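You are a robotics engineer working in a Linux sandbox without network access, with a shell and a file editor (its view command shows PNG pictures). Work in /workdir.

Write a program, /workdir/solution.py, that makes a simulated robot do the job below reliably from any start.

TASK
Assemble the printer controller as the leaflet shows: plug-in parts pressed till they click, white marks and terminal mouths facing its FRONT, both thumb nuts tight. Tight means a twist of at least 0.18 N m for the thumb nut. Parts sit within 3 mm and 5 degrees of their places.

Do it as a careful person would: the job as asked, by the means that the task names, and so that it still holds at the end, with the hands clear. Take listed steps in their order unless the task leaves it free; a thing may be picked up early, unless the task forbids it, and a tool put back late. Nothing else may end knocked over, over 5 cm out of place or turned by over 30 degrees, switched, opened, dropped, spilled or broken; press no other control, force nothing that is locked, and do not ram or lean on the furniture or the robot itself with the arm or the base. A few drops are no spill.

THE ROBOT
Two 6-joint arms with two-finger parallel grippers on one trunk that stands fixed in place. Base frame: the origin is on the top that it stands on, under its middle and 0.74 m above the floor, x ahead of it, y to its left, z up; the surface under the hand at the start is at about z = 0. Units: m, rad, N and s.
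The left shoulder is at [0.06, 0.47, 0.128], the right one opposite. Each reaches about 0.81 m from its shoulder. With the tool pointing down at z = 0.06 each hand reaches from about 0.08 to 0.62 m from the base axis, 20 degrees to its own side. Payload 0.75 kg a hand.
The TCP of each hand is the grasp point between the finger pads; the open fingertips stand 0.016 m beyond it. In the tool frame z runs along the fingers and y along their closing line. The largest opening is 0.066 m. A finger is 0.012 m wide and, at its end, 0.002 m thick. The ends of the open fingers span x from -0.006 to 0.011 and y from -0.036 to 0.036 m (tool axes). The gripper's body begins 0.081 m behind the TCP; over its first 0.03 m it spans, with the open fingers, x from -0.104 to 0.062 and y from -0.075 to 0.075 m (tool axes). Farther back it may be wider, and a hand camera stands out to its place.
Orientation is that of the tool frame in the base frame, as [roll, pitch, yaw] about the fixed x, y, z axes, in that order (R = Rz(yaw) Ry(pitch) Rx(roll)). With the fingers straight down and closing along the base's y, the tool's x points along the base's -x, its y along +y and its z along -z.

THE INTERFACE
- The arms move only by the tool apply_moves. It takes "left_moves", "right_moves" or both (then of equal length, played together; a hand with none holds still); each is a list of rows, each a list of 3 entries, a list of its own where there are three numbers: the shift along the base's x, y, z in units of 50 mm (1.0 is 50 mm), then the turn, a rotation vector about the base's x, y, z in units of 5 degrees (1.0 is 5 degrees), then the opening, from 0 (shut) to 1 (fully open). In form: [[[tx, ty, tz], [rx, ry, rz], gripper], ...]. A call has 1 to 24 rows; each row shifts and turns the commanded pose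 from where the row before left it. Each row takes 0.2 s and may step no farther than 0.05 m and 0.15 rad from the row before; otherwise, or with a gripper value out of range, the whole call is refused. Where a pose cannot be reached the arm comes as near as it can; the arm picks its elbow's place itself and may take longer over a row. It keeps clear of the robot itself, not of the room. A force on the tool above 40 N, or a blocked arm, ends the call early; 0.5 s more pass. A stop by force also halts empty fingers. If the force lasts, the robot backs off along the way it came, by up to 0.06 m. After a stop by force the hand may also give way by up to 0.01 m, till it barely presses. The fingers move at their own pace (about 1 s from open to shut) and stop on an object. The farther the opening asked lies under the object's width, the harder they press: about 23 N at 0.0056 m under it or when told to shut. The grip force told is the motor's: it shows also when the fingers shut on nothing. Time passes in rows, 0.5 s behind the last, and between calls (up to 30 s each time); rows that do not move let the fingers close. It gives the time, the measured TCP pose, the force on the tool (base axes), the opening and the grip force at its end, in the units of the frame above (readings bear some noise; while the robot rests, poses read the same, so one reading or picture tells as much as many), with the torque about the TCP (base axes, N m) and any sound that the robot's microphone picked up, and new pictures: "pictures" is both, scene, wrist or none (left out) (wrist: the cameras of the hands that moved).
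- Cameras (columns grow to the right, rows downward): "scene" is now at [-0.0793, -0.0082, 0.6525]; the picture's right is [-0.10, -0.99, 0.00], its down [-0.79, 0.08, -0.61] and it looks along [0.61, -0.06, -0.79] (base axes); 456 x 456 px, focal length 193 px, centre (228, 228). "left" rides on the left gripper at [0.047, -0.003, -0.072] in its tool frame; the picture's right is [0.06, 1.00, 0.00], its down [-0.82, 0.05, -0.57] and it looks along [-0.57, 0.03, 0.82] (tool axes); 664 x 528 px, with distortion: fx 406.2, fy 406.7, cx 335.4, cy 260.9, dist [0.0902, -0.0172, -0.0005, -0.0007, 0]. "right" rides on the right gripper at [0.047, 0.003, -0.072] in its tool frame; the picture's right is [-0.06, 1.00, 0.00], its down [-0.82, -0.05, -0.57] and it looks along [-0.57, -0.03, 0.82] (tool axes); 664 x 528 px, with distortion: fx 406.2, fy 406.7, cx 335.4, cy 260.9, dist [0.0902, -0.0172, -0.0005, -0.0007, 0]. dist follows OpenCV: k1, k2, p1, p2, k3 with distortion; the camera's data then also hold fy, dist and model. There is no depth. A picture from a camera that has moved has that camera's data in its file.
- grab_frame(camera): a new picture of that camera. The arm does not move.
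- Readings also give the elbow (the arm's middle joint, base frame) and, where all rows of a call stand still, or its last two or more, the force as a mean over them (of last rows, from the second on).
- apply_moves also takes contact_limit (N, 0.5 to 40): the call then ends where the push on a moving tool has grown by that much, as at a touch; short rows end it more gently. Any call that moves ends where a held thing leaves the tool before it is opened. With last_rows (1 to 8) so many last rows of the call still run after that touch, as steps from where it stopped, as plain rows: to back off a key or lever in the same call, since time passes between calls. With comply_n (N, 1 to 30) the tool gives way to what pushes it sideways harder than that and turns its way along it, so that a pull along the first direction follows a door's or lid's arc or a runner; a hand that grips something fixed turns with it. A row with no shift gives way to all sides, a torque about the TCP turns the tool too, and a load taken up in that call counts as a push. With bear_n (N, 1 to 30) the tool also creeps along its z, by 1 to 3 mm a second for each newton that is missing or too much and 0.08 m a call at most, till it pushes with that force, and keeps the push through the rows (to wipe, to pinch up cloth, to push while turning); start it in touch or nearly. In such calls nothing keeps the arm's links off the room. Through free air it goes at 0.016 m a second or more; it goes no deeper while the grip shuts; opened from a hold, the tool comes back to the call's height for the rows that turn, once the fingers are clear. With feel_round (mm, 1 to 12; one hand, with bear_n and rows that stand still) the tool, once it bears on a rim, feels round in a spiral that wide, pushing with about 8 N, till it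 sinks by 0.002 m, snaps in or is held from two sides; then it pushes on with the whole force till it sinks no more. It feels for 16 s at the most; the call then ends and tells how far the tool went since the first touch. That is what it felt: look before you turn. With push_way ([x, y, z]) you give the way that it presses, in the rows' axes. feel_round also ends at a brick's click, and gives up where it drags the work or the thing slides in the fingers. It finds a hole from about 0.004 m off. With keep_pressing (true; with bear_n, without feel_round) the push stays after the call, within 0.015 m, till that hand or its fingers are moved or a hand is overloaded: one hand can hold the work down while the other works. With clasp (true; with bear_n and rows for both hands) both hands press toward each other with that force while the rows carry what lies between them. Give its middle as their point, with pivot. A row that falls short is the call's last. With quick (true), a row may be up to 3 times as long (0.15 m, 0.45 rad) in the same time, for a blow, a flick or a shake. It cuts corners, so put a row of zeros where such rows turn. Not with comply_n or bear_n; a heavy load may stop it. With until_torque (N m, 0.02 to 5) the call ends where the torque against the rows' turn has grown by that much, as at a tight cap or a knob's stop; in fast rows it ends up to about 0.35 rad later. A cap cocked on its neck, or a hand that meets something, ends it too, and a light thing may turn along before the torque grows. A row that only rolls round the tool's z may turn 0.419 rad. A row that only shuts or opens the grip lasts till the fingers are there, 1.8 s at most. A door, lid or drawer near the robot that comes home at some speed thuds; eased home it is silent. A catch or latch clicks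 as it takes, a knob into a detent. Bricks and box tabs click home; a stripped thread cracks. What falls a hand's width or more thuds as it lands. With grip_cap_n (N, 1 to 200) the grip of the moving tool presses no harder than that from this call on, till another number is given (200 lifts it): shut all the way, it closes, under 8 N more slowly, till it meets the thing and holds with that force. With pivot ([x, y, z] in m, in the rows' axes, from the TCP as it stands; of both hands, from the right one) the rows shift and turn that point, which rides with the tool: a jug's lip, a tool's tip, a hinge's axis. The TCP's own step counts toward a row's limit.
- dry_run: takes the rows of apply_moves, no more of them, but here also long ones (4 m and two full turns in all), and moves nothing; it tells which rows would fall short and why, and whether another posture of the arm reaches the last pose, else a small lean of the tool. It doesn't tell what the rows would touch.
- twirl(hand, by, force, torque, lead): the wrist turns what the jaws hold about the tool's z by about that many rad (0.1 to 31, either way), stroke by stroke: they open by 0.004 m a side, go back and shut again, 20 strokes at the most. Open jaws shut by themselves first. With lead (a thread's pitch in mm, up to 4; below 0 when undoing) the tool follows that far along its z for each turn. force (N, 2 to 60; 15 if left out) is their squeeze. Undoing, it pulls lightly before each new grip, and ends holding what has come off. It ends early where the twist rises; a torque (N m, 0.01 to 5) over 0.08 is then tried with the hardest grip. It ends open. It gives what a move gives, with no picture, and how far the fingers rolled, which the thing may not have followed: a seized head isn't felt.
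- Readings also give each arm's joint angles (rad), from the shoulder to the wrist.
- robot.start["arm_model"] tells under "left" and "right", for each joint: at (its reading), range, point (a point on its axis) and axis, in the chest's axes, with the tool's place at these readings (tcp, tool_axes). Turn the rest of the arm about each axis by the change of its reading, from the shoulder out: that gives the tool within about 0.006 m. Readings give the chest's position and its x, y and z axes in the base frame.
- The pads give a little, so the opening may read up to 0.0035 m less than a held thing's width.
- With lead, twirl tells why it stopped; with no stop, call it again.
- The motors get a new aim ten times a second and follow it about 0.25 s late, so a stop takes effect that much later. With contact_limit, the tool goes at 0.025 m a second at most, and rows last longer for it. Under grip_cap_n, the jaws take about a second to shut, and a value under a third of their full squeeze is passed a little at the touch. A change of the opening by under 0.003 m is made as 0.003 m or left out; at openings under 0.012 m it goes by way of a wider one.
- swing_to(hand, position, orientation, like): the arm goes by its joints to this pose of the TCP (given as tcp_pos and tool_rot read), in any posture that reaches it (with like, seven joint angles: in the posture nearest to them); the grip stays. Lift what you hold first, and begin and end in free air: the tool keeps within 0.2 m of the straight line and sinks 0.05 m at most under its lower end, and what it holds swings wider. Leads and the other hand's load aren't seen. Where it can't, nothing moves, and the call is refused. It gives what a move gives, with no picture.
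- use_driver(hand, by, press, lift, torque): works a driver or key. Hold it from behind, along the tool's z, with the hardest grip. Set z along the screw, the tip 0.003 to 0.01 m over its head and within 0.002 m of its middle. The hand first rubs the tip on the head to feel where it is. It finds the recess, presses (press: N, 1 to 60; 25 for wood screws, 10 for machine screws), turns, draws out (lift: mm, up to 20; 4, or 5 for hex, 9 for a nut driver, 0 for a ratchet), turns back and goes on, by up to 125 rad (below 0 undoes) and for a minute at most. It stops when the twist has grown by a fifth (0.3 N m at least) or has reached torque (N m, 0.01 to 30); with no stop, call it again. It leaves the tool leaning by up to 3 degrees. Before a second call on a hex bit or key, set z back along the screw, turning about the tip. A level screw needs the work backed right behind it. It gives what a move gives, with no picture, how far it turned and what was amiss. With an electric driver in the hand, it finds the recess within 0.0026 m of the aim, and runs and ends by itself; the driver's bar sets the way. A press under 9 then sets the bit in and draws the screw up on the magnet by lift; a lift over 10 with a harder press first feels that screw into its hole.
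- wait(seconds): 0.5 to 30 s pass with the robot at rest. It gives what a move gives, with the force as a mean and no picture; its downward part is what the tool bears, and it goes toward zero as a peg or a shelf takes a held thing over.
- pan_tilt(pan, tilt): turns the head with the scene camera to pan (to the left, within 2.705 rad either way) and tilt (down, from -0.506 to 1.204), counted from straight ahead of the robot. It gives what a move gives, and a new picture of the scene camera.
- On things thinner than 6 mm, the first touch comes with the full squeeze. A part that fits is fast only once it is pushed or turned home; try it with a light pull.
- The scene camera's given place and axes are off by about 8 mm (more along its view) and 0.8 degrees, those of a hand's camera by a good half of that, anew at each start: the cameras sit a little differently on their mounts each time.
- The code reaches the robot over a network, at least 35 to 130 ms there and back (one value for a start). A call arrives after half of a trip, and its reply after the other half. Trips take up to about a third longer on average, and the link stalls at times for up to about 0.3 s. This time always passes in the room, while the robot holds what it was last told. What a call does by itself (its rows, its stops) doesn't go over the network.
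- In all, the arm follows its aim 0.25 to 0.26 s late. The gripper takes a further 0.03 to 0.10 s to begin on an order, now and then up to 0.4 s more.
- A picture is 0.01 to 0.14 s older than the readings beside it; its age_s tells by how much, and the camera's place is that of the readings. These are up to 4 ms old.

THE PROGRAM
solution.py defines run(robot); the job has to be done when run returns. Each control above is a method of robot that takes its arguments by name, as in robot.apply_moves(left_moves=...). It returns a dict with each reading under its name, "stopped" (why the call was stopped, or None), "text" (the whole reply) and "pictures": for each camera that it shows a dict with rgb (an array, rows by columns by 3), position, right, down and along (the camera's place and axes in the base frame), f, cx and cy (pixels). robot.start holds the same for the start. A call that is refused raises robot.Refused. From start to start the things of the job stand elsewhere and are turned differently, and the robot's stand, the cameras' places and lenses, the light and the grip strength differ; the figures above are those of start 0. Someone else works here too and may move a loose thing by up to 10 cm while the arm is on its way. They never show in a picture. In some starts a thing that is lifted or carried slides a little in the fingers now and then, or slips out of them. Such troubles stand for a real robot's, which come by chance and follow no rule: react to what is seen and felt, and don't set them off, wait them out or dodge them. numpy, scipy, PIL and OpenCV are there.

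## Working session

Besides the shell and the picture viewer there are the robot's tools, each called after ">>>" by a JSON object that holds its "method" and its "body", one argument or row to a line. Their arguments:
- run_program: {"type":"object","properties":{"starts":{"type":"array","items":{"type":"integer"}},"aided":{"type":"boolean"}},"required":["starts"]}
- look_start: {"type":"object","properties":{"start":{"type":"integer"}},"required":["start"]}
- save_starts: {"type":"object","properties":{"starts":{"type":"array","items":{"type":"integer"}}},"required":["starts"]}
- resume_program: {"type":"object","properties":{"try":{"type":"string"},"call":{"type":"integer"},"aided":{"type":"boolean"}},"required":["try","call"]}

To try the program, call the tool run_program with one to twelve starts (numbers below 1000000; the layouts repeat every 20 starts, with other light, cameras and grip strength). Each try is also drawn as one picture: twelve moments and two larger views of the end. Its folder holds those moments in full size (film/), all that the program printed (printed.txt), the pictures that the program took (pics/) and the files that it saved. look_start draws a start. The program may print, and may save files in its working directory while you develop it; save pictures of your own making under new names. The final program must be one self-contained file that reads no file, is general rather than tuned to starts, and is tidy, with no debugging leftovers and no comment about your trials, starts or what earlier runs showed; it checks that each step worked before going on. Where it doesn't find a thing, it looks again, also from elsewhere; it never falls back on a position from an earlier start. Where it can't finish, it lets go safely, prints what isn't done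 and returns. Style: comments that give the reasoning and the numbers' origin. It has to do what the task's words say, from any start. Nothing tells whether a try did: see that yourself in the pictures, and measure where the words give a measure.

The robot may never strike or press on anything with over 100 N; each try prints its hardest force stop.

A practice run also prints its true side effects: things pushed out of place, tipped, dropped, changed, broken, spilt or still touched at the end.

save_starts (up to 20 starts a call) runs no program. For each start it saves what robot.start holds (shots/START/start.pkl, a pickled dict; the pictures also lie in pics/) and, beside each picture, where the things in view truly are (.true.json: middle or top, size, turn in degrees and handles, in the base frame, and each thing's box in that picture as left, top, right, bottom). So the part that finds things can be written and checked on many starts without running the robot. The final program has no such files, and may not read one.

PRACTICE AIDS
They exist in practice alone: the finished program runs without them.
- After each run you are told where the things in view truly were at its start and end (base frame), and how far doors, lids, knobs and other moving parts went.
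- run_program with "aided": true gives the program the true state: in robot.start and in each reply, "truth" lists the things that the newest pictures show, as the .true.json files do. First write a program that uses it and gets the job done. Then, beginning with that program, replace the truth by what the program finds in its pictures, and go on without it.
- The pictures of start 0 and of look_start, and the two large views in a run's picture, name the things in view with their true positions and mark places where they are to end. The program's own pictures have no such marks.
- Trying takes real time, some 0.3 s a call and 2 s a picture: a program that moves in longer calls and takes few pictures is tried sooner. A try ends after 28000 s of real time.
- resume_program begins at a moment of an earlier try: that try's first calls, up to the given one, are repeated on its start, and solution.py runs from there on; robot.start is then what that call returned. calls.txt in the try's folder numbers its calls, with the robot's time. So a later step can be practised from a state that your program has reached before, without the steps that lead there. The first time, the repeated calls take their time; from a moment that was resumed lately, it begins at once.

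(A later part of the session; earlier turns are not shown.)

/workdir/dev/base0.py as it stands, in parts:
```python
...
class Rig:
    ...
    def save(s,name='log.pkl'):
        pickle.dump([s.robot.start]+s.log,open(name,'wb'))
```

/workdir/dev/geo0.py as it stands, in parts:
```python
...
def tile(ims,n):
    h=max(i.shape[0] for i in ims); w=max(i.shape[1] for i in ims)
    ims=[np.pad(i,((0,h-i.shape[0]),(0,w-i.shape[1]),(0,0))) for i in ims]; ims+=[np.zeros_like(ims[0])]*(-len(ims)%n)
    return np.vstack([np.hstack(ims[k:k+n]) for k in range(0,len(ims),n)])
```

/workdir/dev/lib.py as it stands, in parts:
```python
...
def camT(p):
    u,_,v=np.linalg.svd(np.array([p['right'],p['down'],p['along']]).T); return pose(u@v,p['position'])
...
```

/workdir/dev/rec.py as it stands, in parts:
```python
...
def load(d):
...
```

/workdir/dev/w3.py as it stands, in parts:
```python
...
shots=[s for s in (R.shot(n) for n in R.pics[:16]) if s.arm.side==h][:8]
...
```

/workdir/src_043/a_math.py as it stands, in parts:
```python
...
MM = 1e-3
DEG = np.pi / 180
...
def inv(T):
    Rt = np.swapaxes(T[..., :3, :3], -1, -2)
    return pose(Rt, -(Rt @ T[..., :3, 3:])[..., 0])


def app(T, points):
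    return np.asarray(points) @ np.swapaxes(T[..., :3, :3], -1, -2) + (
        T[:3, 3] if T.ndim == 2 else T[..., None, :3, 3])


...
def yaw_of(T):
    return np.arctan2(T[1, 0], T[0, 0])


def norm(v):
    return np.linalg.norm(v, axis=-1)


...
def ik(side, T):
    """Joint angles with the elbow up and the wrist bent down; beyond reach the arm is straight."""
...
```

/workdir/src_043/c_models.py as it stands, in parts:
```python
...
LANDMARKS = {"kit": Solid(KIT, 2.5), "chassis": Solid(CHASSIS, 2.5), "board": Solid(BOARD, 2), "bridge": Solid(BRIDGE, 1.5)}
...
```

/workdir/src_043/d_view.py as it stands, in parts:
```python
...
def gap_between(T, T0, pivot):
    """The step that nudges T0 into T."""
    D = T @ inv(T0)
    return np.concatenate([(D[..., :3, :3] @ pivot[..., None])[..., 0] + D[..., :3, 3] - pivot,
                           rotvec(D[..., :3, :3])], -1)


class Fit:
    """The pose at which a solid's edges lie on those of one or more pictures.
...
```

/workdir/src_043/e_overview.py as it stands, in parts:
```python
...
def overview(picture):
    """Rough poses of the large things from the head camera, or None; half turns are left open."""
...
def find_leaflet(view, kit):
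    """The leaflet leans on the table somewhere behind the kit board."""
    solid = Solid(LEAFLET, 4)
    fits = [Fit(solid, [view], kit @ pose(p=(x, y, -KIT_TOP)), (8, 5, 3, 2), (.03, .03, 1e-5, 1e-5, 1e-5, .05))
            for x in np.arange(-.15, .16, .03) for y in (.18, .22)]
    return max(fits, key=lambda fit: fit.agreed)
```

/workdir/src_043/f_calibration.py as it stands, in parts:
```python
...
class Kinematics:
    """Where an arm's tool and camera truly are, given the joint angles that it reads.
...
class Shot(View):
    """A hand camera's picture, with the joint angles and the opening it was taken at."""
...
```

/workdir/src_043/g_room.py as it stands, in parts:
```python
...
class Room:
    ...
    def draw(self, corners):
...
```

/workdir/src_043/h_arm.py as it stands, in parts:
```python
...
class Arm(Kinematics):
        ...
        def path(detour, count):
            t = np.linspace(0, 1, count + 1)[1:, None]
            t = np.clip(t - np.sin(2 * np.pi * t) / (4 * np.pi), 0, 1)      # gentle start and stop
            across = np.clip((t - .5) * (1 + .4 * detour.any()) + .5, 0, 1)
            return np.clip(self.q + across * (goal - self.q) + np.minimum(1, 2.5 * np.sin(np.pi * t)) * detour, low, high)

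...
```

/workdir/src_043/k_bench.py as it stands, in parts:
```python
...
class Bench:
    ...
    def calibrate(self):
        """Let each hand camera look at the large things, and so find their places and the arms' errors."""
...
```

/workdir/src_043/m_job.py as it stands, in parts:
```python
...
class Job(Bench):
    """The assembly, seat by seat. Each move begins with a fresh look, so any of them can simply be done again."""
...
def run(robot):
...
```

```bash
cd /workdir; ls runs/043_start312 | head -20; ls runs/043_start312/pics | wc -l; tail -60 runs/043_start312/calls.txt | cut -c1-330; cat dev/fr.py; cat dev/w1.py
```

```text
calls.txt
film
film.png
pics
printed.txt
solution.py
356
711 1411.8 s apply_moves
712 1412.8 s apply_moves
713 1414.6 s apply_moves
714 1416.3 s apply_moves
715 1419.3 s apply_moves
716 1420.8 s apply_moves
717 1421.9 s apply_moves
718 1422.8 s apply_moves
719 1424.6 s apply_moves
720 1426.2 s apply_moves
721 1428.0 s apply_moves
722 1428.8 s apply_moves
723 1432.0 s apply_moves
724 1432.7 s apply_moves
725 1438.3 s apply_moves
726 1439.0 s apply_moves
727 1442.2 s apply_moves
728 1445.2 s apply_moves
729 1446.0 s apply_moves
730 1448.8 s apply_moves
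731 1449.5 s apply_moves
732 1454.2 s apply_moves
733 1457.6 s apply_moves
734 1458.4 s apply_moves
735 1460.0 s apply_moves
736 1461.0 s apply_moves
737 1462.5 s apply_moves
738 1463.3 s apply_moves
739 1464.1 s apply_moves
740 1464.9 s apply_moves
741 1465.7 s apply_moves
742 1466.6 s apply_moves
743 1467.4 s apply_moves
744 1468.2 s apply_moves
745 1469.0 s apply_moves
746 1469.8 s apply_moves
747 1470.6 s apply_moves
748 1471.5 s apply_moves
749 1472.3 s apply_moves
750 1473.1 s apply_moves
751 1473.9 s apply_moves
752 1474.7 s apply_moves
753 1475.5 s apply_moves
754 1476.3 s apply_moves
755 1477.1 s apply_moves
756 1477.9 s apply_moves
757 1478.8 s apply_moves
758 1479.6 s apply_moves
759 1480.4 s apply_moves
760 1481.2 s apply_moves
761 1482.0 s apply_moves
762 1482.8 s apply_moves
763 1483.6 s apply_moves
764 1484.4 s apply_moves
765 1485.2 s apply_moves
766 1486.0 s apply_moves
767 1486.9 s apply_moves
768 1487.7 s apply_moves
769 1488.5 s apply_moves
770 1489.3 s apply_moves
from lib import *
import json
class FinalRun:
    "pictures of a run without a recording, with the calibration of another run on the same start"
    def __init__(s,run,cal):
        s.R=Run(cal); s.arms,s.places,s.leaflet=s.R.arms,s.R.places,s.R.leaflet
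        s.files={int(os.path.basename(f).split('_')[0]):f for f in glob.glob('/workdir/runs/%s/pics/*t.png'%run)}; s.pics=sorted(k for k in s.files if k)
    def shot(s,n,width=.066):
        f=s.files[n]; p=json.load(open(f[:-3]+'json')); p['rgb']=np.ascontiguousarray(cv2.imread(f)[:,:,::-1]); a=s.arms['left' if 'left' in f else 'right']
        return Shot(a,p,ik(a.side,camT(p)@inv(a.given_mount)),width)
"w1.py run cam from count step: tile plain pictures"
from lib import *
fs=sorted(glob.glob('/workdir/runs/%s/pics/*_%s.png'%(sys.argv[1],sys.argv[2])),key=lambda f:int(os.path.basename(f).split('_')[0]))
fs=[f for f in fs if int(os.path.basename(f).split('_')[0])>=int(sys.argv[3])][::int(sys.argv[5]) if len(sys.argv)>5 else 1][:int(sys.argv[4])]
ims=[]
for f in fs:
    im=cv2.resize(cv2.imread(f)[:,:,::-1],None,fx=.6,fy=.6,interpolation=cv2.INTER_AREA); cv2.putText(im,os.path.basename(f)[:-4],(3,14),0,.5,(255,255,0),1); ims.append(im)
save('a',tile(ims,4))
```

View /workdir/runs/043_start312/film.png

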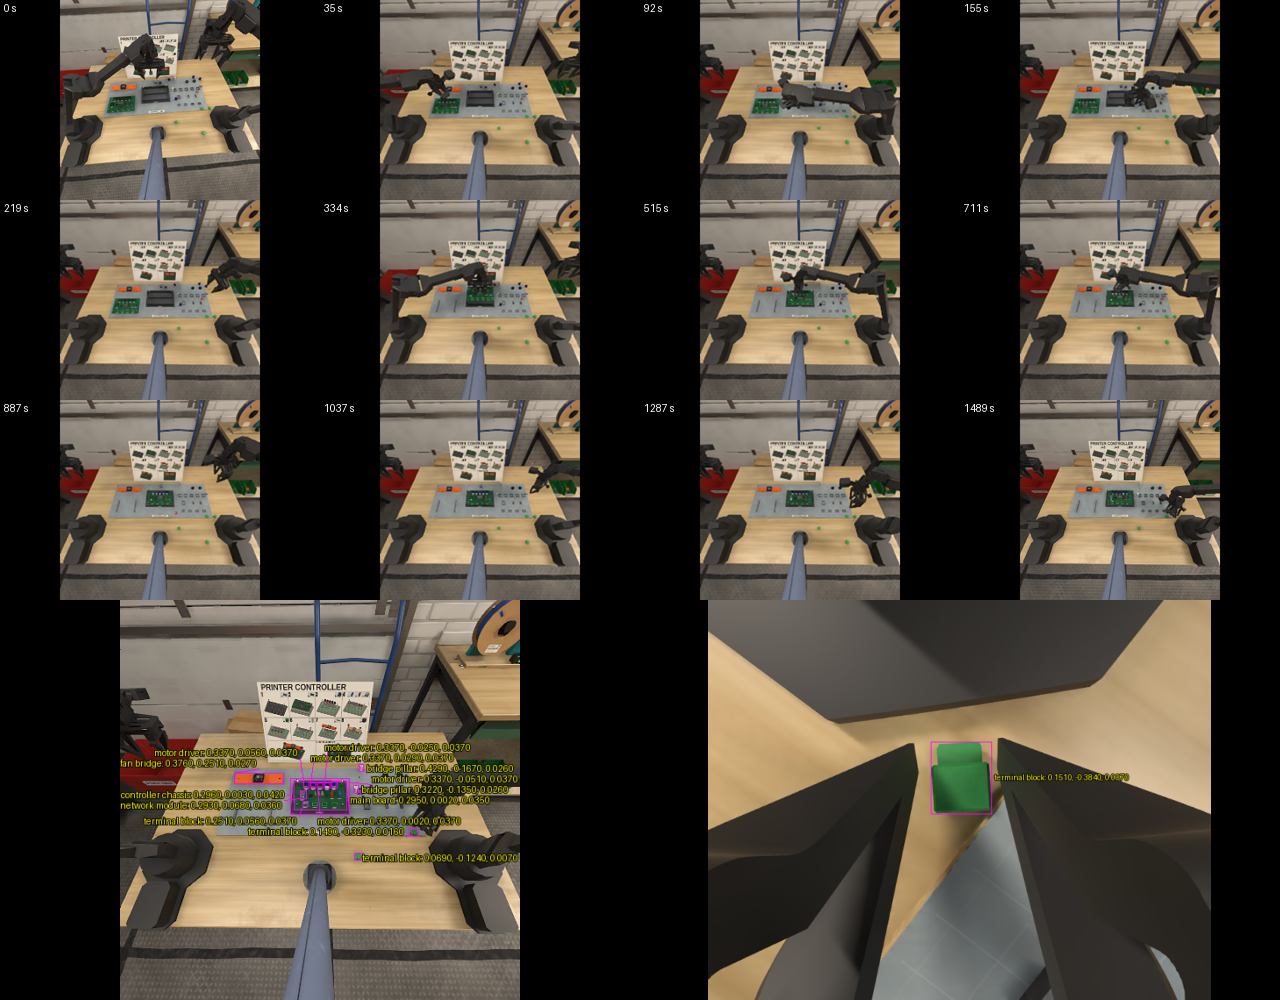

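View /workdir/runs/043_start319/film.png

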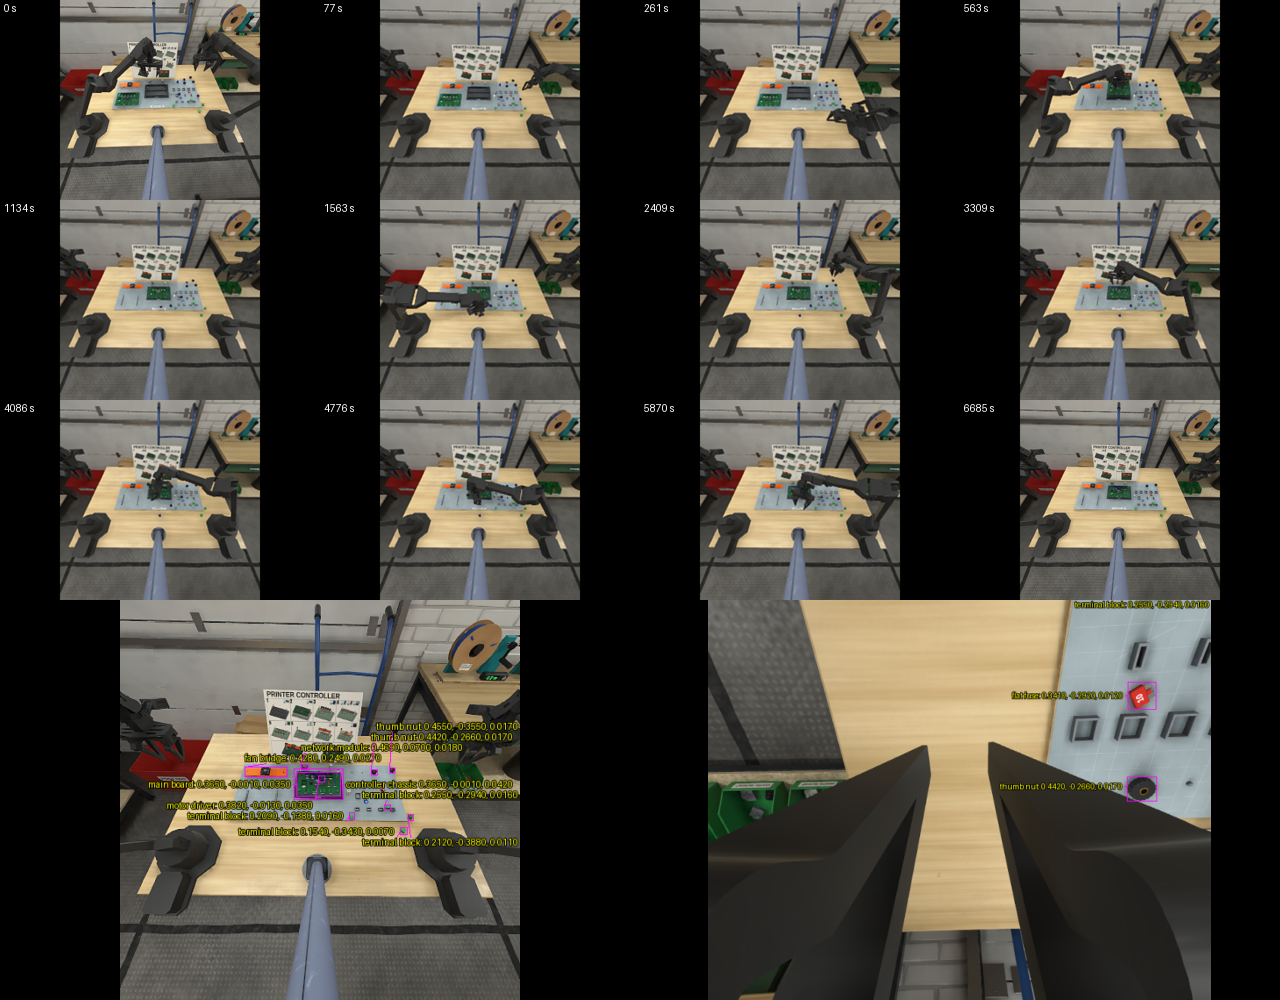

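```bash
cd /workdir/dev; cat lib.py; cat mk.py; cat ck.py; cat x4.py; ls ../runs/043_start319/pics | grep png | sort -n | head -50 | tr '\n' ' '; cat ../runs/043_start319/pics/$(ls ../runs/043_start319/pics | grep left.json | sort -n | sed -n 3p)
```

```text
import os; os.environ['OMP_NUM_THREADS']=os.environ['OPENBLAS_NUM_THREADS']='1'
import glob, pickle, time, sys
for _f in sorted(glob.glob('/workdir/src/*.py')): exec(compile(open(_f).read(),_f,'exec'))
from rec import load, pic, trace, traces
np.set_printoptions(precision=2,suppress=True,linewidth=200)
def save(n,im): cv2.imwrite('/workdir/pics/'+n+'.png',np.ascontiguousarray(im[:,:,::-1]))
def tile(ims,n):
    h=max(i.shape[0] for i in ims); w=max(i.shape[1] for i in ims)
    ims=[np.pad(i,((0,h-i.shape[0]),(0,w-i.shape[1]),(0,0))) for i in ims]; ims+=[np.zeros_like(ims[0])]*(-len(ims)%n)
    return np.vstack([np.hstack(ims[k:k+n]) for k in range(0,len(ims),n)])
def readT(r,h): return pose(Rotation.from_euler('xyz',r[h+'_tool_rot']).as_matrix(),r[h+'_tcp_pos'])
def camT(p):
    u,_,v=np.linalg.svd(np.array([p['right'],p['down'],p['along']]).T); return pose(u@v,p['position'])
def draw(v,items=(),k=1,gamma=.75,im=None,at=None,half=60):
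    "items: (solid,T world); at: crop round this world point"
    o=np.zeros(2); src=v.rgb
    if at is not None:
        o=np.clip(np.round(v.pixels(at)),0,v.size)-half; src=np.pad(src,((half,half),(half,half),(0,0)))[int(o[1])+half:int(o[1])+3*half,int(o[0])+half:int(o[0])+3*half]
    im=cv2.resize((255*(src/255.)**gamma).astype(np.uint8),None,fx=k,fy=k,interpolation=cv2.INTER_CUBIC)
    for S,T in items:
        M=inv(v.T)@T; i,n,m=S.edges(v,M)
        for u in (v.project(app(M,S.points[i]))-o+.5)*k-.5: cv2.circle(im,(int(round(u[0])),int(round(u[1]))),0,(255,255,0),-1)
    return im
def fitcad(make,P,free,sets,reaches=(4,3,3,2,2),step=1.,leeway=(.002,.05),prior=1.):
    "sets: [views,T,args]; poses free, shape shared"
    P=dict(P); nf=len(free)
    for reach in reaches:
        H=np.eye(nf)/prior**2; g=np.zeros(nf); ag=[]; cache={}
        for st in sets:
            A=[];Bm=[];W=[];E=[]; vs,T,args=st[:3]; lw=st[3] if len(st)>3 else leeway
            f=Fit.__new__(Fit); f.T=T; f.pivot=None; pairs=[]
            for v,a in zip(vs,args or [()]*len(vs)):
                if a not in cache:
                    S=Solid(make(P,*a),step); d=[]
                    for k in free:
                        e=(Solid(make({**P,k:P[k]+.01},*a),1e3).ends-S.ends)/.01; d.append(e[S.edge,0]*(1-S.share[:,None])+e[S.edge,1]*S.share[:,None])
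                    cache[a]=S,np.array(d).reshape(nf,-1,3)
                S,d=cache[a]
                if f.pivot is None: f.pivot=app(T,S.middle)
                M=inv(v.T)@T; i,n,m=S.edges(v,M)
                if len(i)<8: continue
                px=v.project(app(M,S.points[i])); off,sure=seek_edges(v,px,n,m,reach); e,J,_=f.misses(v,S.points[i],n,px+off[:,None]*n,sure)
                A.append(J); Bm.append(np.einsum('ni,kni->nk',J[:,:3]@T[:3,:3],d[:,i])); W.append(sure/(1+(e/max(.7,.4*reach))**2)**2/4); E.append(e)
            if not A: continue
            A,Bm,W,E=map(np.concatenate,(A,Bm,W,E)); Ai=np.linalg.inv(A.T@(A*W[:,None])+np.diag(np.repeat(lw,6//len(lw))**-2.)); C=A.T@(Bm*W[:,None]); b=A.T@(W*E)
            H+=Bm.T@(Bm*W[:,None])-C.T@Ai@C; g+=Bm.T@(W*E)-C.T@Ai@b; ag.append((st,Ai,C,b,f.pivot,np.mean((abs(E)<1)&(W>.02))))
        dx=np.linalg.solve(H,g)
        for k,a in zip(free,dx): P[k]+=a
        for st,Ai,C,b,pv,_ in ag: st[1]=nudge(st[1],Ai@(b-C@dx),pv)
    sd=np.sqrt(np.diag(np.linalg.inv(H)))
    print(', '.join('%s=%.2f(%.2f)'%(k,P[k],s) for k,s in zip(free,sd))); print('agreed',np.round([a[-1] for a in ag],2)[:30])
    return P
def calibrated(s):
    L=load(f'009_start{s}'); c,places=pickle.load(open(f'/workdir/dev/cal{s}.pkl','rb')); arms={}
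    for h,(m,e,w) in c.items(): a=arms[h]=Kinematics(h,m); a.set_errors(e); a.white=w
    return L,arms,places,lambda r,h: Shot(arms[h],pic(r,h),ik(h,readT(r,h)),r[h+'_grip_width'])
GOOD=(2,6,8,10,13,16,18,19)
def truth_parts(L,places):
    "true small parts, shifted into the calibrated frame"
    tr={}
    for r in L:
        for t in r.get('truth',[]):
            if max(t['size'])<.04: tr[(t['name'],*np.round(t['centre'],3))]=t
    b=[u for r in L for u in r.get('truth',[]) if u['name']=='main board'][0]; G=places['board']@inv(flat(*b['centre'][:2],.021,b['yaw']*DEG))
    return [dict(t,c=app(G,np.array(t['centre'])),a=t['yaw']*DEG+yaw_of(G)) for t in tr.values()]
class Run:
    "a run with its calibration; R.shot(n) is the picture of call n"
    def __init__(s,run):
        s.L,s.tr=load(run),traces(run); c=[t for t in s.tr if t['kind'] in('ckpt','calibrated')][0]; s.places,s.leaflet=c['places'],c['leaflet']; s.arms={}
        for h,v in c['arms'].items(): a=s.arms[h]=Kinematics(h,v[0]); a.set_errors(v[1]); a.white=v[2]
        s.pics=[r['n'] for r in s.L if r['n'] and any(h in r['pictures'] for h in s.arms)]
    def shot(s,n):
        r=s.L[n]; h=[h for h in s.arms if h in r['pictures']][0]; return Shot(s.arms[h],pic(r,h),read_joints(r,h),r[h+'_grip_width'])
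    def last(s,n,k=1): return [s.shot(m) for m in [m for m in s.pics if m<=n][-k:]]
    def of(s,kind): return [t for t in s.tr if t['kind']==kind]
KIND={k.name:k for k in KINDS+[MAIN_BOARD,FAN_BRIDGE]}
"mk.py [exp.py]: solution.py = src + recording (+ experiment);  mk.py final: without the dev lines"
import glob,sys
s=''.join(open(f).read() for f in sorted(glob.glob('/workdir/src/*.py')))
if sys.argv[1:]==['final']: s=''.join(l for l in s.splitlines(True) if not l.rstrip().endswith('#dev'))
else:
    s="import os,sys; os.environ['OMP_NUM_THREADS']=os.environ['OPENBLAS_NUM_THREADS']='1'; sys.path.insert(0,'/workdir/dev')\nimport rec as _rec\ntrace=_rec.trace\n"+s
    for f in sys.argv[1:]: s+='\n\n'+open('/workdir/dev/'+f).read()
    s+='\n\n_run=run\ndef run(robot): cv2.setNumThreads(1); _run(_rec.Rec(robot))\n'
open('/workdir/solution.py','w').write(s); compile(s,'s','exec'); print(len(s.splitlines()),'lines')
import pickle,glob,traceback
ALL=KINDS+[MAIN_BOARD,FAN_BRIDGE]
def checkpoint(b):
    r=b.robot.wait(seconds=.5)
    for a in b.arms.values(): a.note(r)
    d=dict(arms={h:(a.given_mount,a.errors,a.white,a.slack,a.opening,a.aimed) for h,a in b.arms.items()},racks=b.racks,places=b.places,leaflet=b.leaflet,glances=b.glances,
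      parts=[(ALL.index(p.kind),p.T,p.merit,p.agreed,p.lead) for p in b.parts],mounted=[(ALL.index(k),T) for k,T in b.mounted],done=[SEATS.index(s) for s in b.done],key=np.r_[r['left_tcp_pos'],r['right_tcp_pos'],r['clock']*1e-4])
    os.makedirs('/workdir/dev/ckpt',exist_ok=True); pickle.dump(d,open('/workdir/dev/ckpt/%d_%d.pkl'%(os.getpid(),r['clock']*10),'wb')); trace('ckpt',done=len(b.done),clock=r['clock'],**{k:d[k] for k in('arms','places','leaflet','parts','mounted')})
def restore(robot):
    r=robot.start
    if r['clock']<1: return None
    key=np.r_[r['left_tcp_pos'],r['right_tcp_pos'],r['clock']*1e-4]; d=min((pickle.load(open(f,'rb')) for f in glob.glob('/workdir/dev/ckpt/*.pkl')),key=lambda d:norm(d['key']-key)); print('restored',norm(d['key']-key))
    r['pictures']={h:dict(right=X,down=Y,along=Z,position=0*X) for h in SHOULDER}; b=Job(robot)
    for h,(m,e,w,s,o,*R) in d['arms'].items(): a=b.arms[h]; a.aimed=R[0] if R else None; a.given_mount,a.white,a.slack,a.opening=m,w,s,o; a.set_errors(e)
    b.racks=d.get('racks',dict(d['places'])); b.places,b.leaflet,b.glances,b.hints=d['places'],d['leaflet'],d['glances'],[]; b.parts=[Part(ALL[p[0]],*p[1:4]) for p in d['parts']]; b.mounted=[(ALL[k],T) for k,T in d['mounted']]; b.done=[SEATS[k] for k in d['done']]
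    trace('ckpt',done=len(b.done),clock=r['clock'],**{k:d[k] for k in('arms','places','leaflet','parts','mounted')}); return b
class Cap(BaseException): pass
def layout(robot):
    d=[norm(np.array(pickle.load(open('/workdir/dev/tcps.pkl','rb'))[k])-robot.start['left_tcp_pos']) for k in range(20)]; return int(np.argmin(d))
def practise(robot,which,stop=True,cap=4500,each=1e9):
    b=restore(robot); robot.cap=(robot.start['clock']+cap,Cap)
    try:
        if b is None: b=Job(robot); b.prepare(); checkpoint(b)
        for k in which:
            seat=SEATS[k]
            if seat in b.done: continue
            trace('seat',k=k,name=seat.kind.name)
            def choose(kind,t0=robot.clock):
                if robot.clock>t0+each: raise Hopeless('too long')
                return Job.choose(b,kind)
            def check(seat,t0=robot.clock):
                if robot.clock>t0+each+100: raise Hopeless('too long')
                return Job.check(b,seat)
            b.choose,b.check=choose,check
            try: b.fill(seat)
            except Hopeless as e:
                print(k,e); trace('trouble',text='HOPELESS %s'%e)
                if stop or k==0: return
                b.recover()
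            checkpoint(b)
        b.finish()
    except Cap: print('capped'); trace('trouble',text='CAPPED')
    except Exception as e:
        print(traceback.format_exc()[-900:]); trace('trouble',text=traceback.format_exc()[-900:])
def run(robot):
    practise(robot,range(18),True,4600,1000)
000_left.png 000_right.png 000_scene.png 006_scene.png 008_scene.png 011_left.png 015_left.png 017_left.png 020_left.png 024_left.png 027_left.png 029_left.png 034_left.png 041_right.png 043_right.png 046_right.png 048_right.png 051_right.png 057_right.png 059_right.png 062_right.png 065_right.png 067_right.png 071_right.png 073_right.png 076_right.png 078_right.png 081_right.png 084_right.png 087_right.png 089_right.png 091_right.png 095_right.png 098_right.png 100_right.png 102_right.png 105_right.png 107_right.png 109_right.png 111_right.png 115_right.png 117_right.png 120_right.png 122_right.png 124_right.png 126_right.png 131_right.png 136_left.png 138_left.png 142_left.png {"position": [0.468, 0.2945, 0.2254], "right": [0.8293, -0.5377, -0.1524], "down": [-0.3063, -0.6655, 0.6807], "along": [-0.4674, -0.5177, -0.7166], "f": 406.2, "cx": 335.4, "cy": 260.9, "fy": 406.7, "dist": [0.0902, -0.0172, -0.0005, -0.0007, 0], "model": "radial", "age_s": 0.036}
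```

```bash
cd /workdir/dev; cat w7.py; cat rec.py; python w1.py 043_start319 left 1 8; cp ../pics/a.png ../pics/b.png;  python w1.py 043_start319 right 1 8
```

```text
"replay the calibration of recorded runs with the present code"
from lib import *
import lib
class Feed:
    class Refused(Exception): pass
    def __init__(s,d): s.L=load(d); s.n=-1; s.start=s.nxt()
    def nxt(s):
        s.n+=1; r=dict(s.L[s.n]); r['pictures']={c:pic(r,c) for c in r['pictures']}; return r
    def __getattr__(s,name): return lambda **kw: s.nxt()
for d in sys.argv[1:]:
    got=[]; lib.trace=lambda kind,**kw: got.append(kw) if kind=='calibrated' else None
    try: b=Job(Feed(d)); b.look_over(); b.calibrate(); msg=''
    except Exception as e: msg=repr(e)[:80]
    if not got: print(d,msg); continue
    c=got[0]; old=[t for t in traces(d) if t['kind']=='calibrated'][0]
    print(d,msg,c['nq'],[(round(norm(c['arms'][h][1]/Kinematics.SPREAD),1),round(norm((c['arms'][h][1]-old['arms'][h][1])/Kinematics.SPREAD),1)) for h in('left','right')],len(c['misses']),len(old['misses']),np.median(c['misses']).round(1),flush=True)
import pickle, time, numpy as np, cv2, glob, os
import ctypes; ctypes.CDLL('libc.so.6').mallopt(-3,2000000)
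def strip(r):
    r=dict(r); r['pictures']={k:{a:b for a,b in p.items() if a!='rgb'} for k,p in (r.get('pictures') or {}).items()}; return r
class Rec:
    "records every call (without the pixels, which the run folder holds anyway)"
    def __init__(s,robot):
        live.append(s); s._r=robot; s.start=robot.start; s.Refused=robot.Refused; s._f=open('rec.pkl','wb'); s.tag=''; s.n=0; s.cap=None; s.clock=robot.start['clock']; s._put('start',{},robot.start)
    def _put(s,name,kw,r): pickle.dump((name,kw,strip(r) if isinstance(r,dict) else r,s.tag,time.time(),time.process_time()),s._f); s._f.flush()
    def __getattr__(s,name):
        def f(**kw):
            s.n+=1
            try: r=getattr(s._r,name)(**kw)
            except s.Refused as e: s._put(name,kw,str(e)); raise
            s._put(name,kw,r)
            s.clock=r.get('clock',s.clock)
            if s.cap and r.get('clock',0)>s.cap[0]: raise s.cap[1]()
            return r
        return f
def load(d):
    d=d if os.path.isdir(d) else '/workdir/runs/'+d; out=[]
    with open(d+'/rec.pkl','rb') as f:
        while True:
            try: name,kw,r,tag,t,cpu=pickle.load(f)
            except Exception: break
            if not isinstance(r,dict): r={'refused':r,'pictures':{}}
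            r.update(call=name,kw=kw,tag=tag,real=t,cpu=cpu,n=len(out),dir=d); out.append(r)
    for cam in ('scene','left','right'):
        for r,f in zip([r for r in out if cam in r['pictures']],sorted(glob.glob(d+'/pics/*_%s.png'%cam),key=lambda f:int(os.path.basename(f).split('_')[0]))): r['pictures'][cam]['file']=f
    return out
def pic(r,cam):
    p=dict(r['pictures'][cam]); p['rgb']=np.ascontiguousarray(cv2.imread(p['file'])[:,:,::-1]); return p
_t=None; live=[]
def trace(kind,**kw):
    global _t
    if not live: return
    if _t is None: _t=open('trace.pkl','wb')
    pickle.dump(dict(kw,kind=kind,n=live[0].n),_t); _t.flush()
def traces(d):
    d=d if os.path.isdir(d) else '/workdir/runs/'+d; out=[]
    with open(d+'/trace.pkl','rb') as f:
        while True:
            try: out.append(pickle.load(f))
            except Exception: return out
```

View /workdir/pics/b.png

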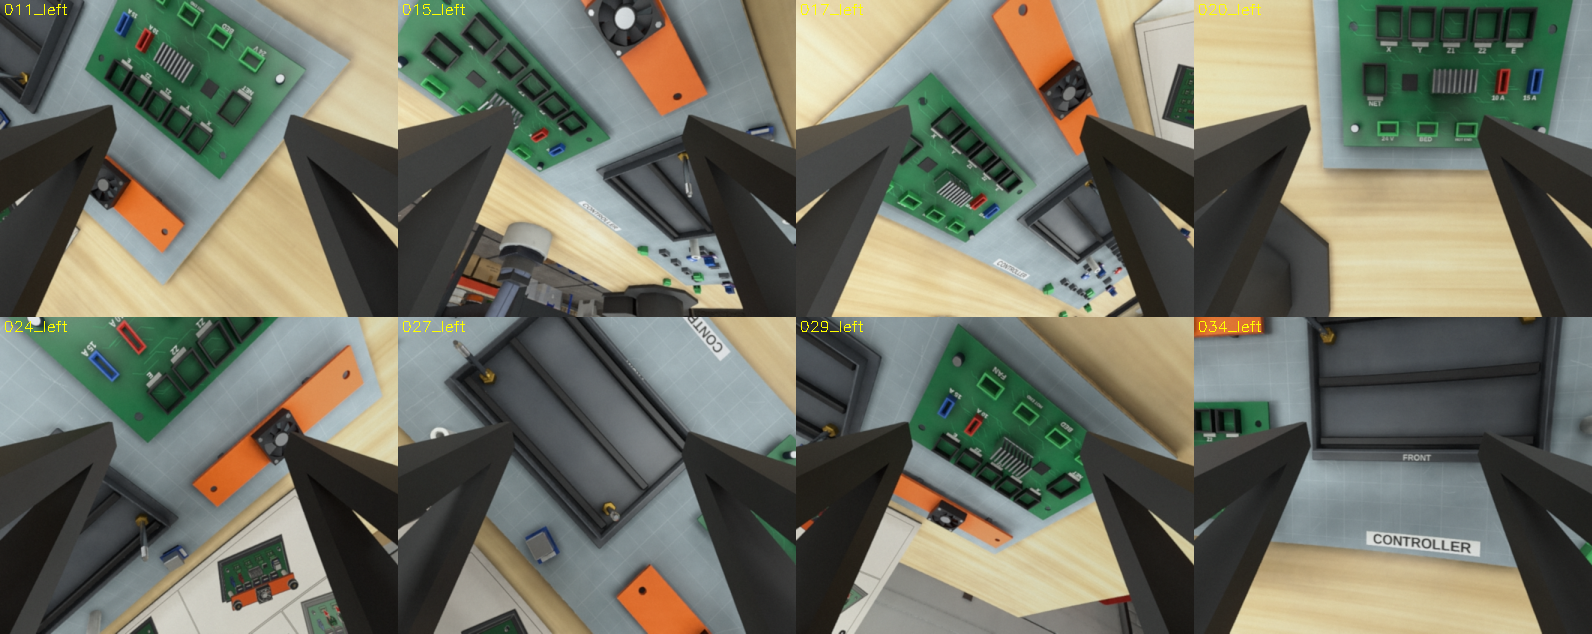

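View /workdir/pics/a.png

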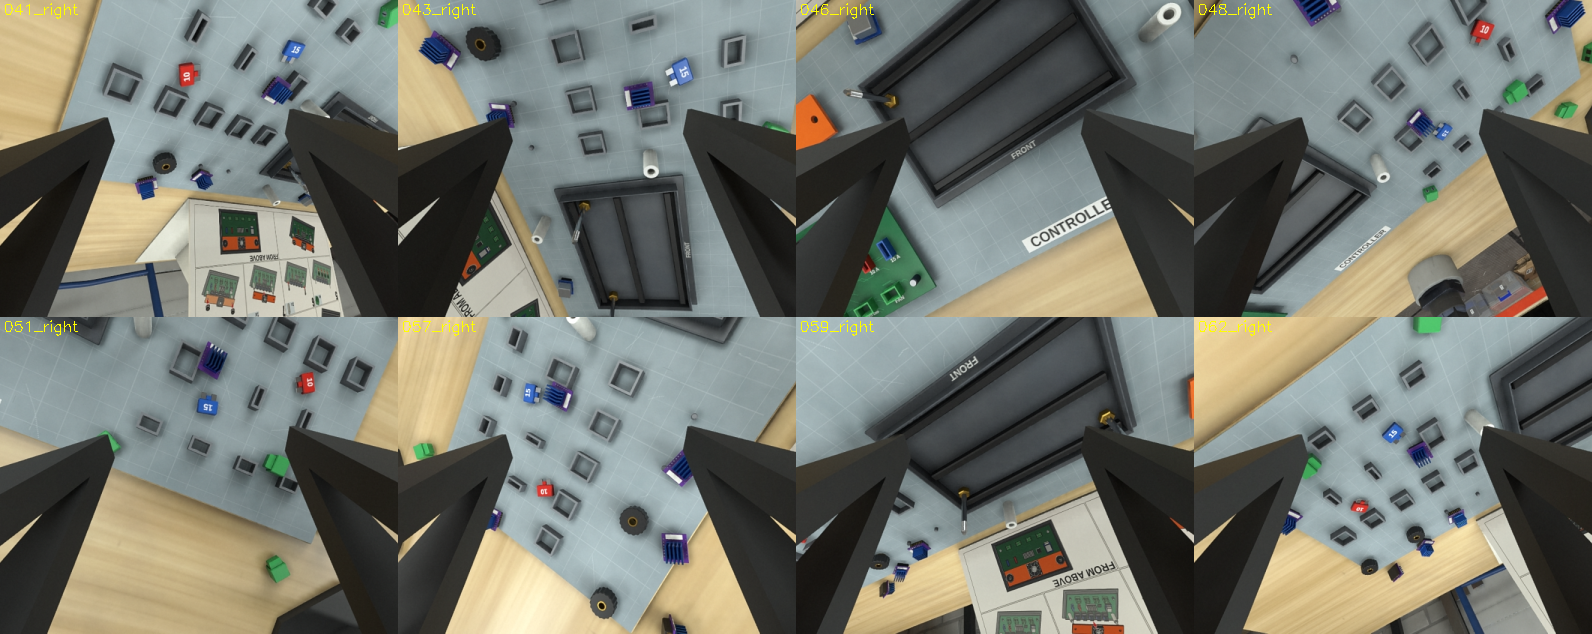

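>>> {"method": "save_starts", "body": {
  "starts": [301,302,304,305,307,311,312,314,317,319]
}}

```text
shots/301: start.pkl, pics/000_scene.true.json, pics/000_right.true.json, pics/000_left.true.json
shots/302: start.pkl, pics/000_scene.true.json, pics/000_right.true.json, pics/000_left.true.json
shots/304: start.pkl, pics/000_scene.true.json, pics/000_right.true.json, pics/000_left.true.json
shots/305: start.pkl, pics/000_scene.true.json, pics/000_right.true.json, pics/000_left.true.json
shots/307: start.pkl, pics/000_scene.true.json, pics/000_right.true.json, pics/000_left.true.json
shots/311: start.pkl, pics/000_scene.true.json, pics/000_right.true.json, pics/000_left.true.json
shots/312: start.pkl, pics/000_scene.true.json, pics/000_right.true.json, pics/000_left.true.json
shots/314: start.pkl, pics/000_scene.true.json, pics/000_right.true.json, pics/000_left.true.json
shots/317: start.pkl, pics/000_scene.true.json, pics/000_right.true.json, pics/000_left.true.json
shots/319: start.pkl, pics/000_scene.true.json, pics/000_right.true.json, pics/000_left.true.json
```

```bash
cd /workdir/dev; cat > fr2.py <<'E'
from lib import *
import lib, json
def picture(f):
    p=json.load(open(f[:-3]+'json')); p['rgb']=np.ascontiguousarray(cv2.imread(f)[:,:,::-1]); return p
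class Stub:
    class Refused(Exception): pass
class Replay(Job):
    "a final-build run: calibration from its pictures"
    def __init__(s,run):
        r=Stub(); r.start=pickle.load(open('/workdir/shots/%s/start.pkl'%run.split('start')[1],'rb')); Job.__init__(s,r); s.run=run
        s.files={int(os.path.basename(f).split('_')[0]):f for f in glob.glob('/workdir/runs/%s/pics/*t.png'%run)}; s.pics=sorted(k for k in s.files if k)
    def shot(s,n,width=.066):
        f=s.files[n]; p=picture(f); a=s.arms['left' if 'left' in f else 'right']
        sh=Shot(a,p,ik(a.side,camT(p)@inv(a.given_mount)),width); sh.n=n; return sh
    def park(s,a): pass
    def of(s,side): return [n for n in s.pics if side in s.files[n]]
    def varied_shots(s,arm,t,c): return [s.shot(n) for n in s.of(arm.side)[:8]]
    def look_over(s):
        for f in sorted(glob.glob('/workdir/runs/%s/pics/*scene.png'%s.run))[2::2]:
            found=overview(picture(f))
            if found:
                view,s.places=found; s.leaflet=find_leaflet(view,s.places['kit']).T; s.rough=dict(s.places); return
    def go(s):
        got=[]; lib.trace=lambda kind,**kw: got.append(kw) if kind=='calibrated' else None
        s.look_over(); s.shots=s.calibrate(); s.c=got[0]; return s
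if __name__=='__main__':
  for d in sys.argv[1:]:
    t=time.time(); b=Replay(d).go(); c=b.c
    print(d,c['nq'],[round(norm(c['arms'][h][1]/Kinematics.SPREAD),1) for h in('left','right')],len(c['misses']),np.median(c['misses']).round(1),round(time.time()-t))
    for h in b.arms: print('  ',(b.arms[h].errors/Kinematics.SPREAD).round(1))
    print('  ',' '.join('%s%s:%.0f'%(a[0],n[:2],m) for (a,n),m in zip(c['names'],c['misses'])))
    print('  ',{n:(((inv(b.places['kit'])@T)[:2,3]/MM).round(1).tolist(),round(yaw_of(inv(b.places['kit'])@T)/DEG,1)) for n,T in b.places.items() if n!='kit'},flush=True)
E
ls ../shots/319; (python fr2.py 043_start319 043_start317 > /tmp/a.txt 2>&1 &) ; python fr2.py 043_start314 043_start307; sleep 3; cat /tmp/a.txt
```

```text
pics
start.pkl
043_start314 [8, 8] [np.float64(2.1), np.float64(2.5)] 46 1.7 32
   [ 0.6 -0.6  0.6 -0.5  0.4  0.   0.7  0.6 -0.7  1.  -0.3  0.5  0.3  0.1  0.1  0.   0.2  0.2]
   [ 0.6  0.3  0.2 -0.4 -1.2  1.  -0.8  0.5 -1.3 -0.2 -0.6 -0.3 -0.3 -0.1  0.3 -0.2 -0.5  0.2]
   lfi:3 rfi:3 lki:2 lch:1 lbo:1 lbr:4 lki:4 lch:1 lbo:1 lbr:2 lki:1 lbo:6 lki:2 lch:1 lbo:1 lbr:3 lki:4 lch:2 lki:1 lch:2 lbo:1 lbr:1 lki:3 lch:1 lbo:2 lbr:2 lki:1 lbo:1 lbr:2 rki:2 rch:2 rki:2 rch:2 rki:2 rch:1 rbo:1 rbr:1 rki:3 rch:3 rki:2 rch:3 rki:2 rki:3 rch:3 rbr:1 rki:2
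   {'chassis': ([0.0, 4.6], np.float64(0.1)), 'board': ([-250.7, -62.7], np.float64(0.1)), 'bridge': ([-250.8, 84.7], np.float64(0.1))}
043_start307 [8, 8] [np.float64(3.9), np.float64(2.4)] 45 2.0 31
   [-0.5 -0.2 -0.7  0.3 -2.3 -2.5 -0.3 -0.4  0.  -0.8  0.2 -0.9 -0.4  0.2 -0.3  0.2  0.5 -0.1]
   [-0.9 -0.1  0.3  0.6 -0.1 -0.6 -0.4 -0.3  0.4  1.  -1.4 -0.3  0.4 -0.2  0.3  0.5  0.3 -0.2]
   lfi:3 rfi:2 lki:0 lch:2 lbo:2 lbr:4 lki:3 lch:1 lbo:1 lbr:1 lki:2 lch:1 lbo:3 lki:3 lch:1 lbo:2 lbr:3 lki:2 lch:2 lki:2 lbo:1 lbr:3 lki:4 lch:2 lbr:3 lki:1 lbo:2 lbr:2 rki:2 rch:1 rki:3 rch:3 rki:4 rch:3 rbo:1 rbr:1 rki:1 rch:3 rbo:1 rki:2 rch:2 rki:2 rki:3 rki:3 rch:3
   {'chassis': ([0.1, 4.7], np.float64(0.1)), 'board': ([-250.7, -62.9], np.float64(0.1)), 'bridge': ([-251.0, 84.5], np.float64(0.1))}
043_start319 [8, 6] [np.float64(4.7), np.float64(3.4)] 41 1.8 34
   [ 0.3  0.6 -0.2 -0.8  0.5  4.1  0.  -0.4  0.4 -0.9 -0.1  0.1  0.   0.7 -0.2 -0.4 -1.4  0.1]
   [-0.6 -0.2 -0.1  0.4  0.7 -1.1  0.1 -0.4  1.   0.5  0.6 -1.5 -0.1 -0.6 -0.  -2.3 -0.2 -0.2]
   lfi:2 rfi:2 lki:3 lch:1 lbo:1 lbr:2 lki:4 lch:1 lbo:1 lbr:3 lki:4 lch:1 lbo:3 lbr:2 lki:1 lbo:2 lki:3 lch:2 lbo:1 lbr:3 lki:2 lch:1 lbr:2 lki:3 lch:1 lbo:1 lbr:1 lki:2 lch:1 lbo:1 lbr:2 rch:4 rki:5 rch:3 rbo:3 rbr:1 rch:3 rbo:1 rch:1 rbr:3 rch:4
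   {'chassis': ([-3.8, 16.6], np.float64(0.1)), 'board': ([-250.4, -62.6], np.float64(-0.0)), 'bridge': ([-250.3, 84.7], np.float64(-0.0))}
043_start317 [8, 8] [np.float64(2.3), np.float64(2.6)] 45 1.5 32
   [-0.4 -0.2 -0.2  0.4  0.5 -0.3 -0.1  0.4 -1.9  0.  -0.9  0.3 -0.1 -0.  -0.2  0.4  0.1 -0.1]
   [-0.1  0.7 -0.1  0.   1.1 -1.3 -0.6 -0.7  0.2 -0.2 -0.3  0.3  0.1  0.   0.3 -0.4 -1.4 -0. ]
   lfi:3 rfi:2 lki:1 lch:1 lbo:1 lbr:2 lki:4 lch:1 lbo:1 lbr:1 lki:1 lbo:5 lki:2 lbo:3 lki:2 lch:1 lki:1 lbo:1 lbr:2 lki:1 lch:1 lbo:2 lbr:1 lki:4 lch:1 lbo:1 lbr:2 rki:2 rch:1 rki:3 rch:2 rki:1 rch:3 rbo:1 rbr:0 rki:3 rch:3 rbo:1 rbr:0 rki:3 rch:3 rki:1 rki:2 rch:4 rki:2
   {'chassis': ([-0.1, 4.7], np.float64(0.1)), 'board': ([-250.6, -62.7], np.float64(0.0)), 'bridge': ([-250.7, 84.6], np.float64(0.1))}
```

```bash
cd /workdir/dev; cat > y1.py <<'E'
from fr2 import *
b=Replay('043_start319').go()
ims=[]
for s in b.shots[8:]:
    f=Fit(LANDMARKS['kit'],[s],b.places['kit'],(12,8,5,3,2),(.01,.04)); print(s.n,f.count,round(f.agreed,2),(gap_between(f.T,b.places['kit'],app(b.places['kit'],[.25,0,0]))/[MM,MM,MM,DEG,DEG,DEG]).round(1))
    ims.append(draw(s,[(LANDMARKS[n],T) for n,T in b.places.items()],1))
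save('a',tile([ims[k] for k in (0,1,3,4,5,7)],3)); print(b.right.white,b.left.white)
for n in b.places: print(n,b.places[n][:3,3].round(3),b.rough[n][:3,3].round(3),yaw_of(b.places[n])/DEG,yaw_of(b.rough[n])/DEG)
pickle.dump(({h:(a.errors,a.white) for h,a in b.arms.items()},b.places,b.rough),open('/tmp/c319.pkl','wb'))
E
python y1.py
```

```text
41 1091 0.24 [-0.1  2.1 -3.7  2.1 -1.8 -1.4]
43 921 0.5 [ 2.1  2.   0.8  1.3  1.2 -0. ]
46 240 0.85 [ -0.9  -0.  -11.7   0.7   0.1   0.1]
48 1313 0.32 [ 2.6  1.5  3.7 -0.2 -3.7 -0.2]
51 956 0.34 [-2.   0.6  2.9  0.8  1.  -0.1]
57 1414 0.33 [ 1.3  1.8 -1.7  0.7  1.2  0.4]
59 192 0.82 [-8.8 -3.8 -4.6  0.5  0.8 -0.8]
62 1633 0.71 [-1.4  2.3 -3.5  1.   0.6 -0.5]
[150. 165. 168.] [169. 183. 175.]
kit [ 0.34 -0.    0.01] [0.33 0.01 0.01] -90.54273501428816 -92.0
chassis [0.35 0.   0.01] [0.34 0.02 0.01] -90.41547499705332 -92.0
board [0.28 0.25 0.02] [0.27 0.26 0.02] -90.54561541517043 -92.0
bridge [0.42 0.25 0.02] [0.42 0.26 0.02] -90.56936492138423 -92.0
```

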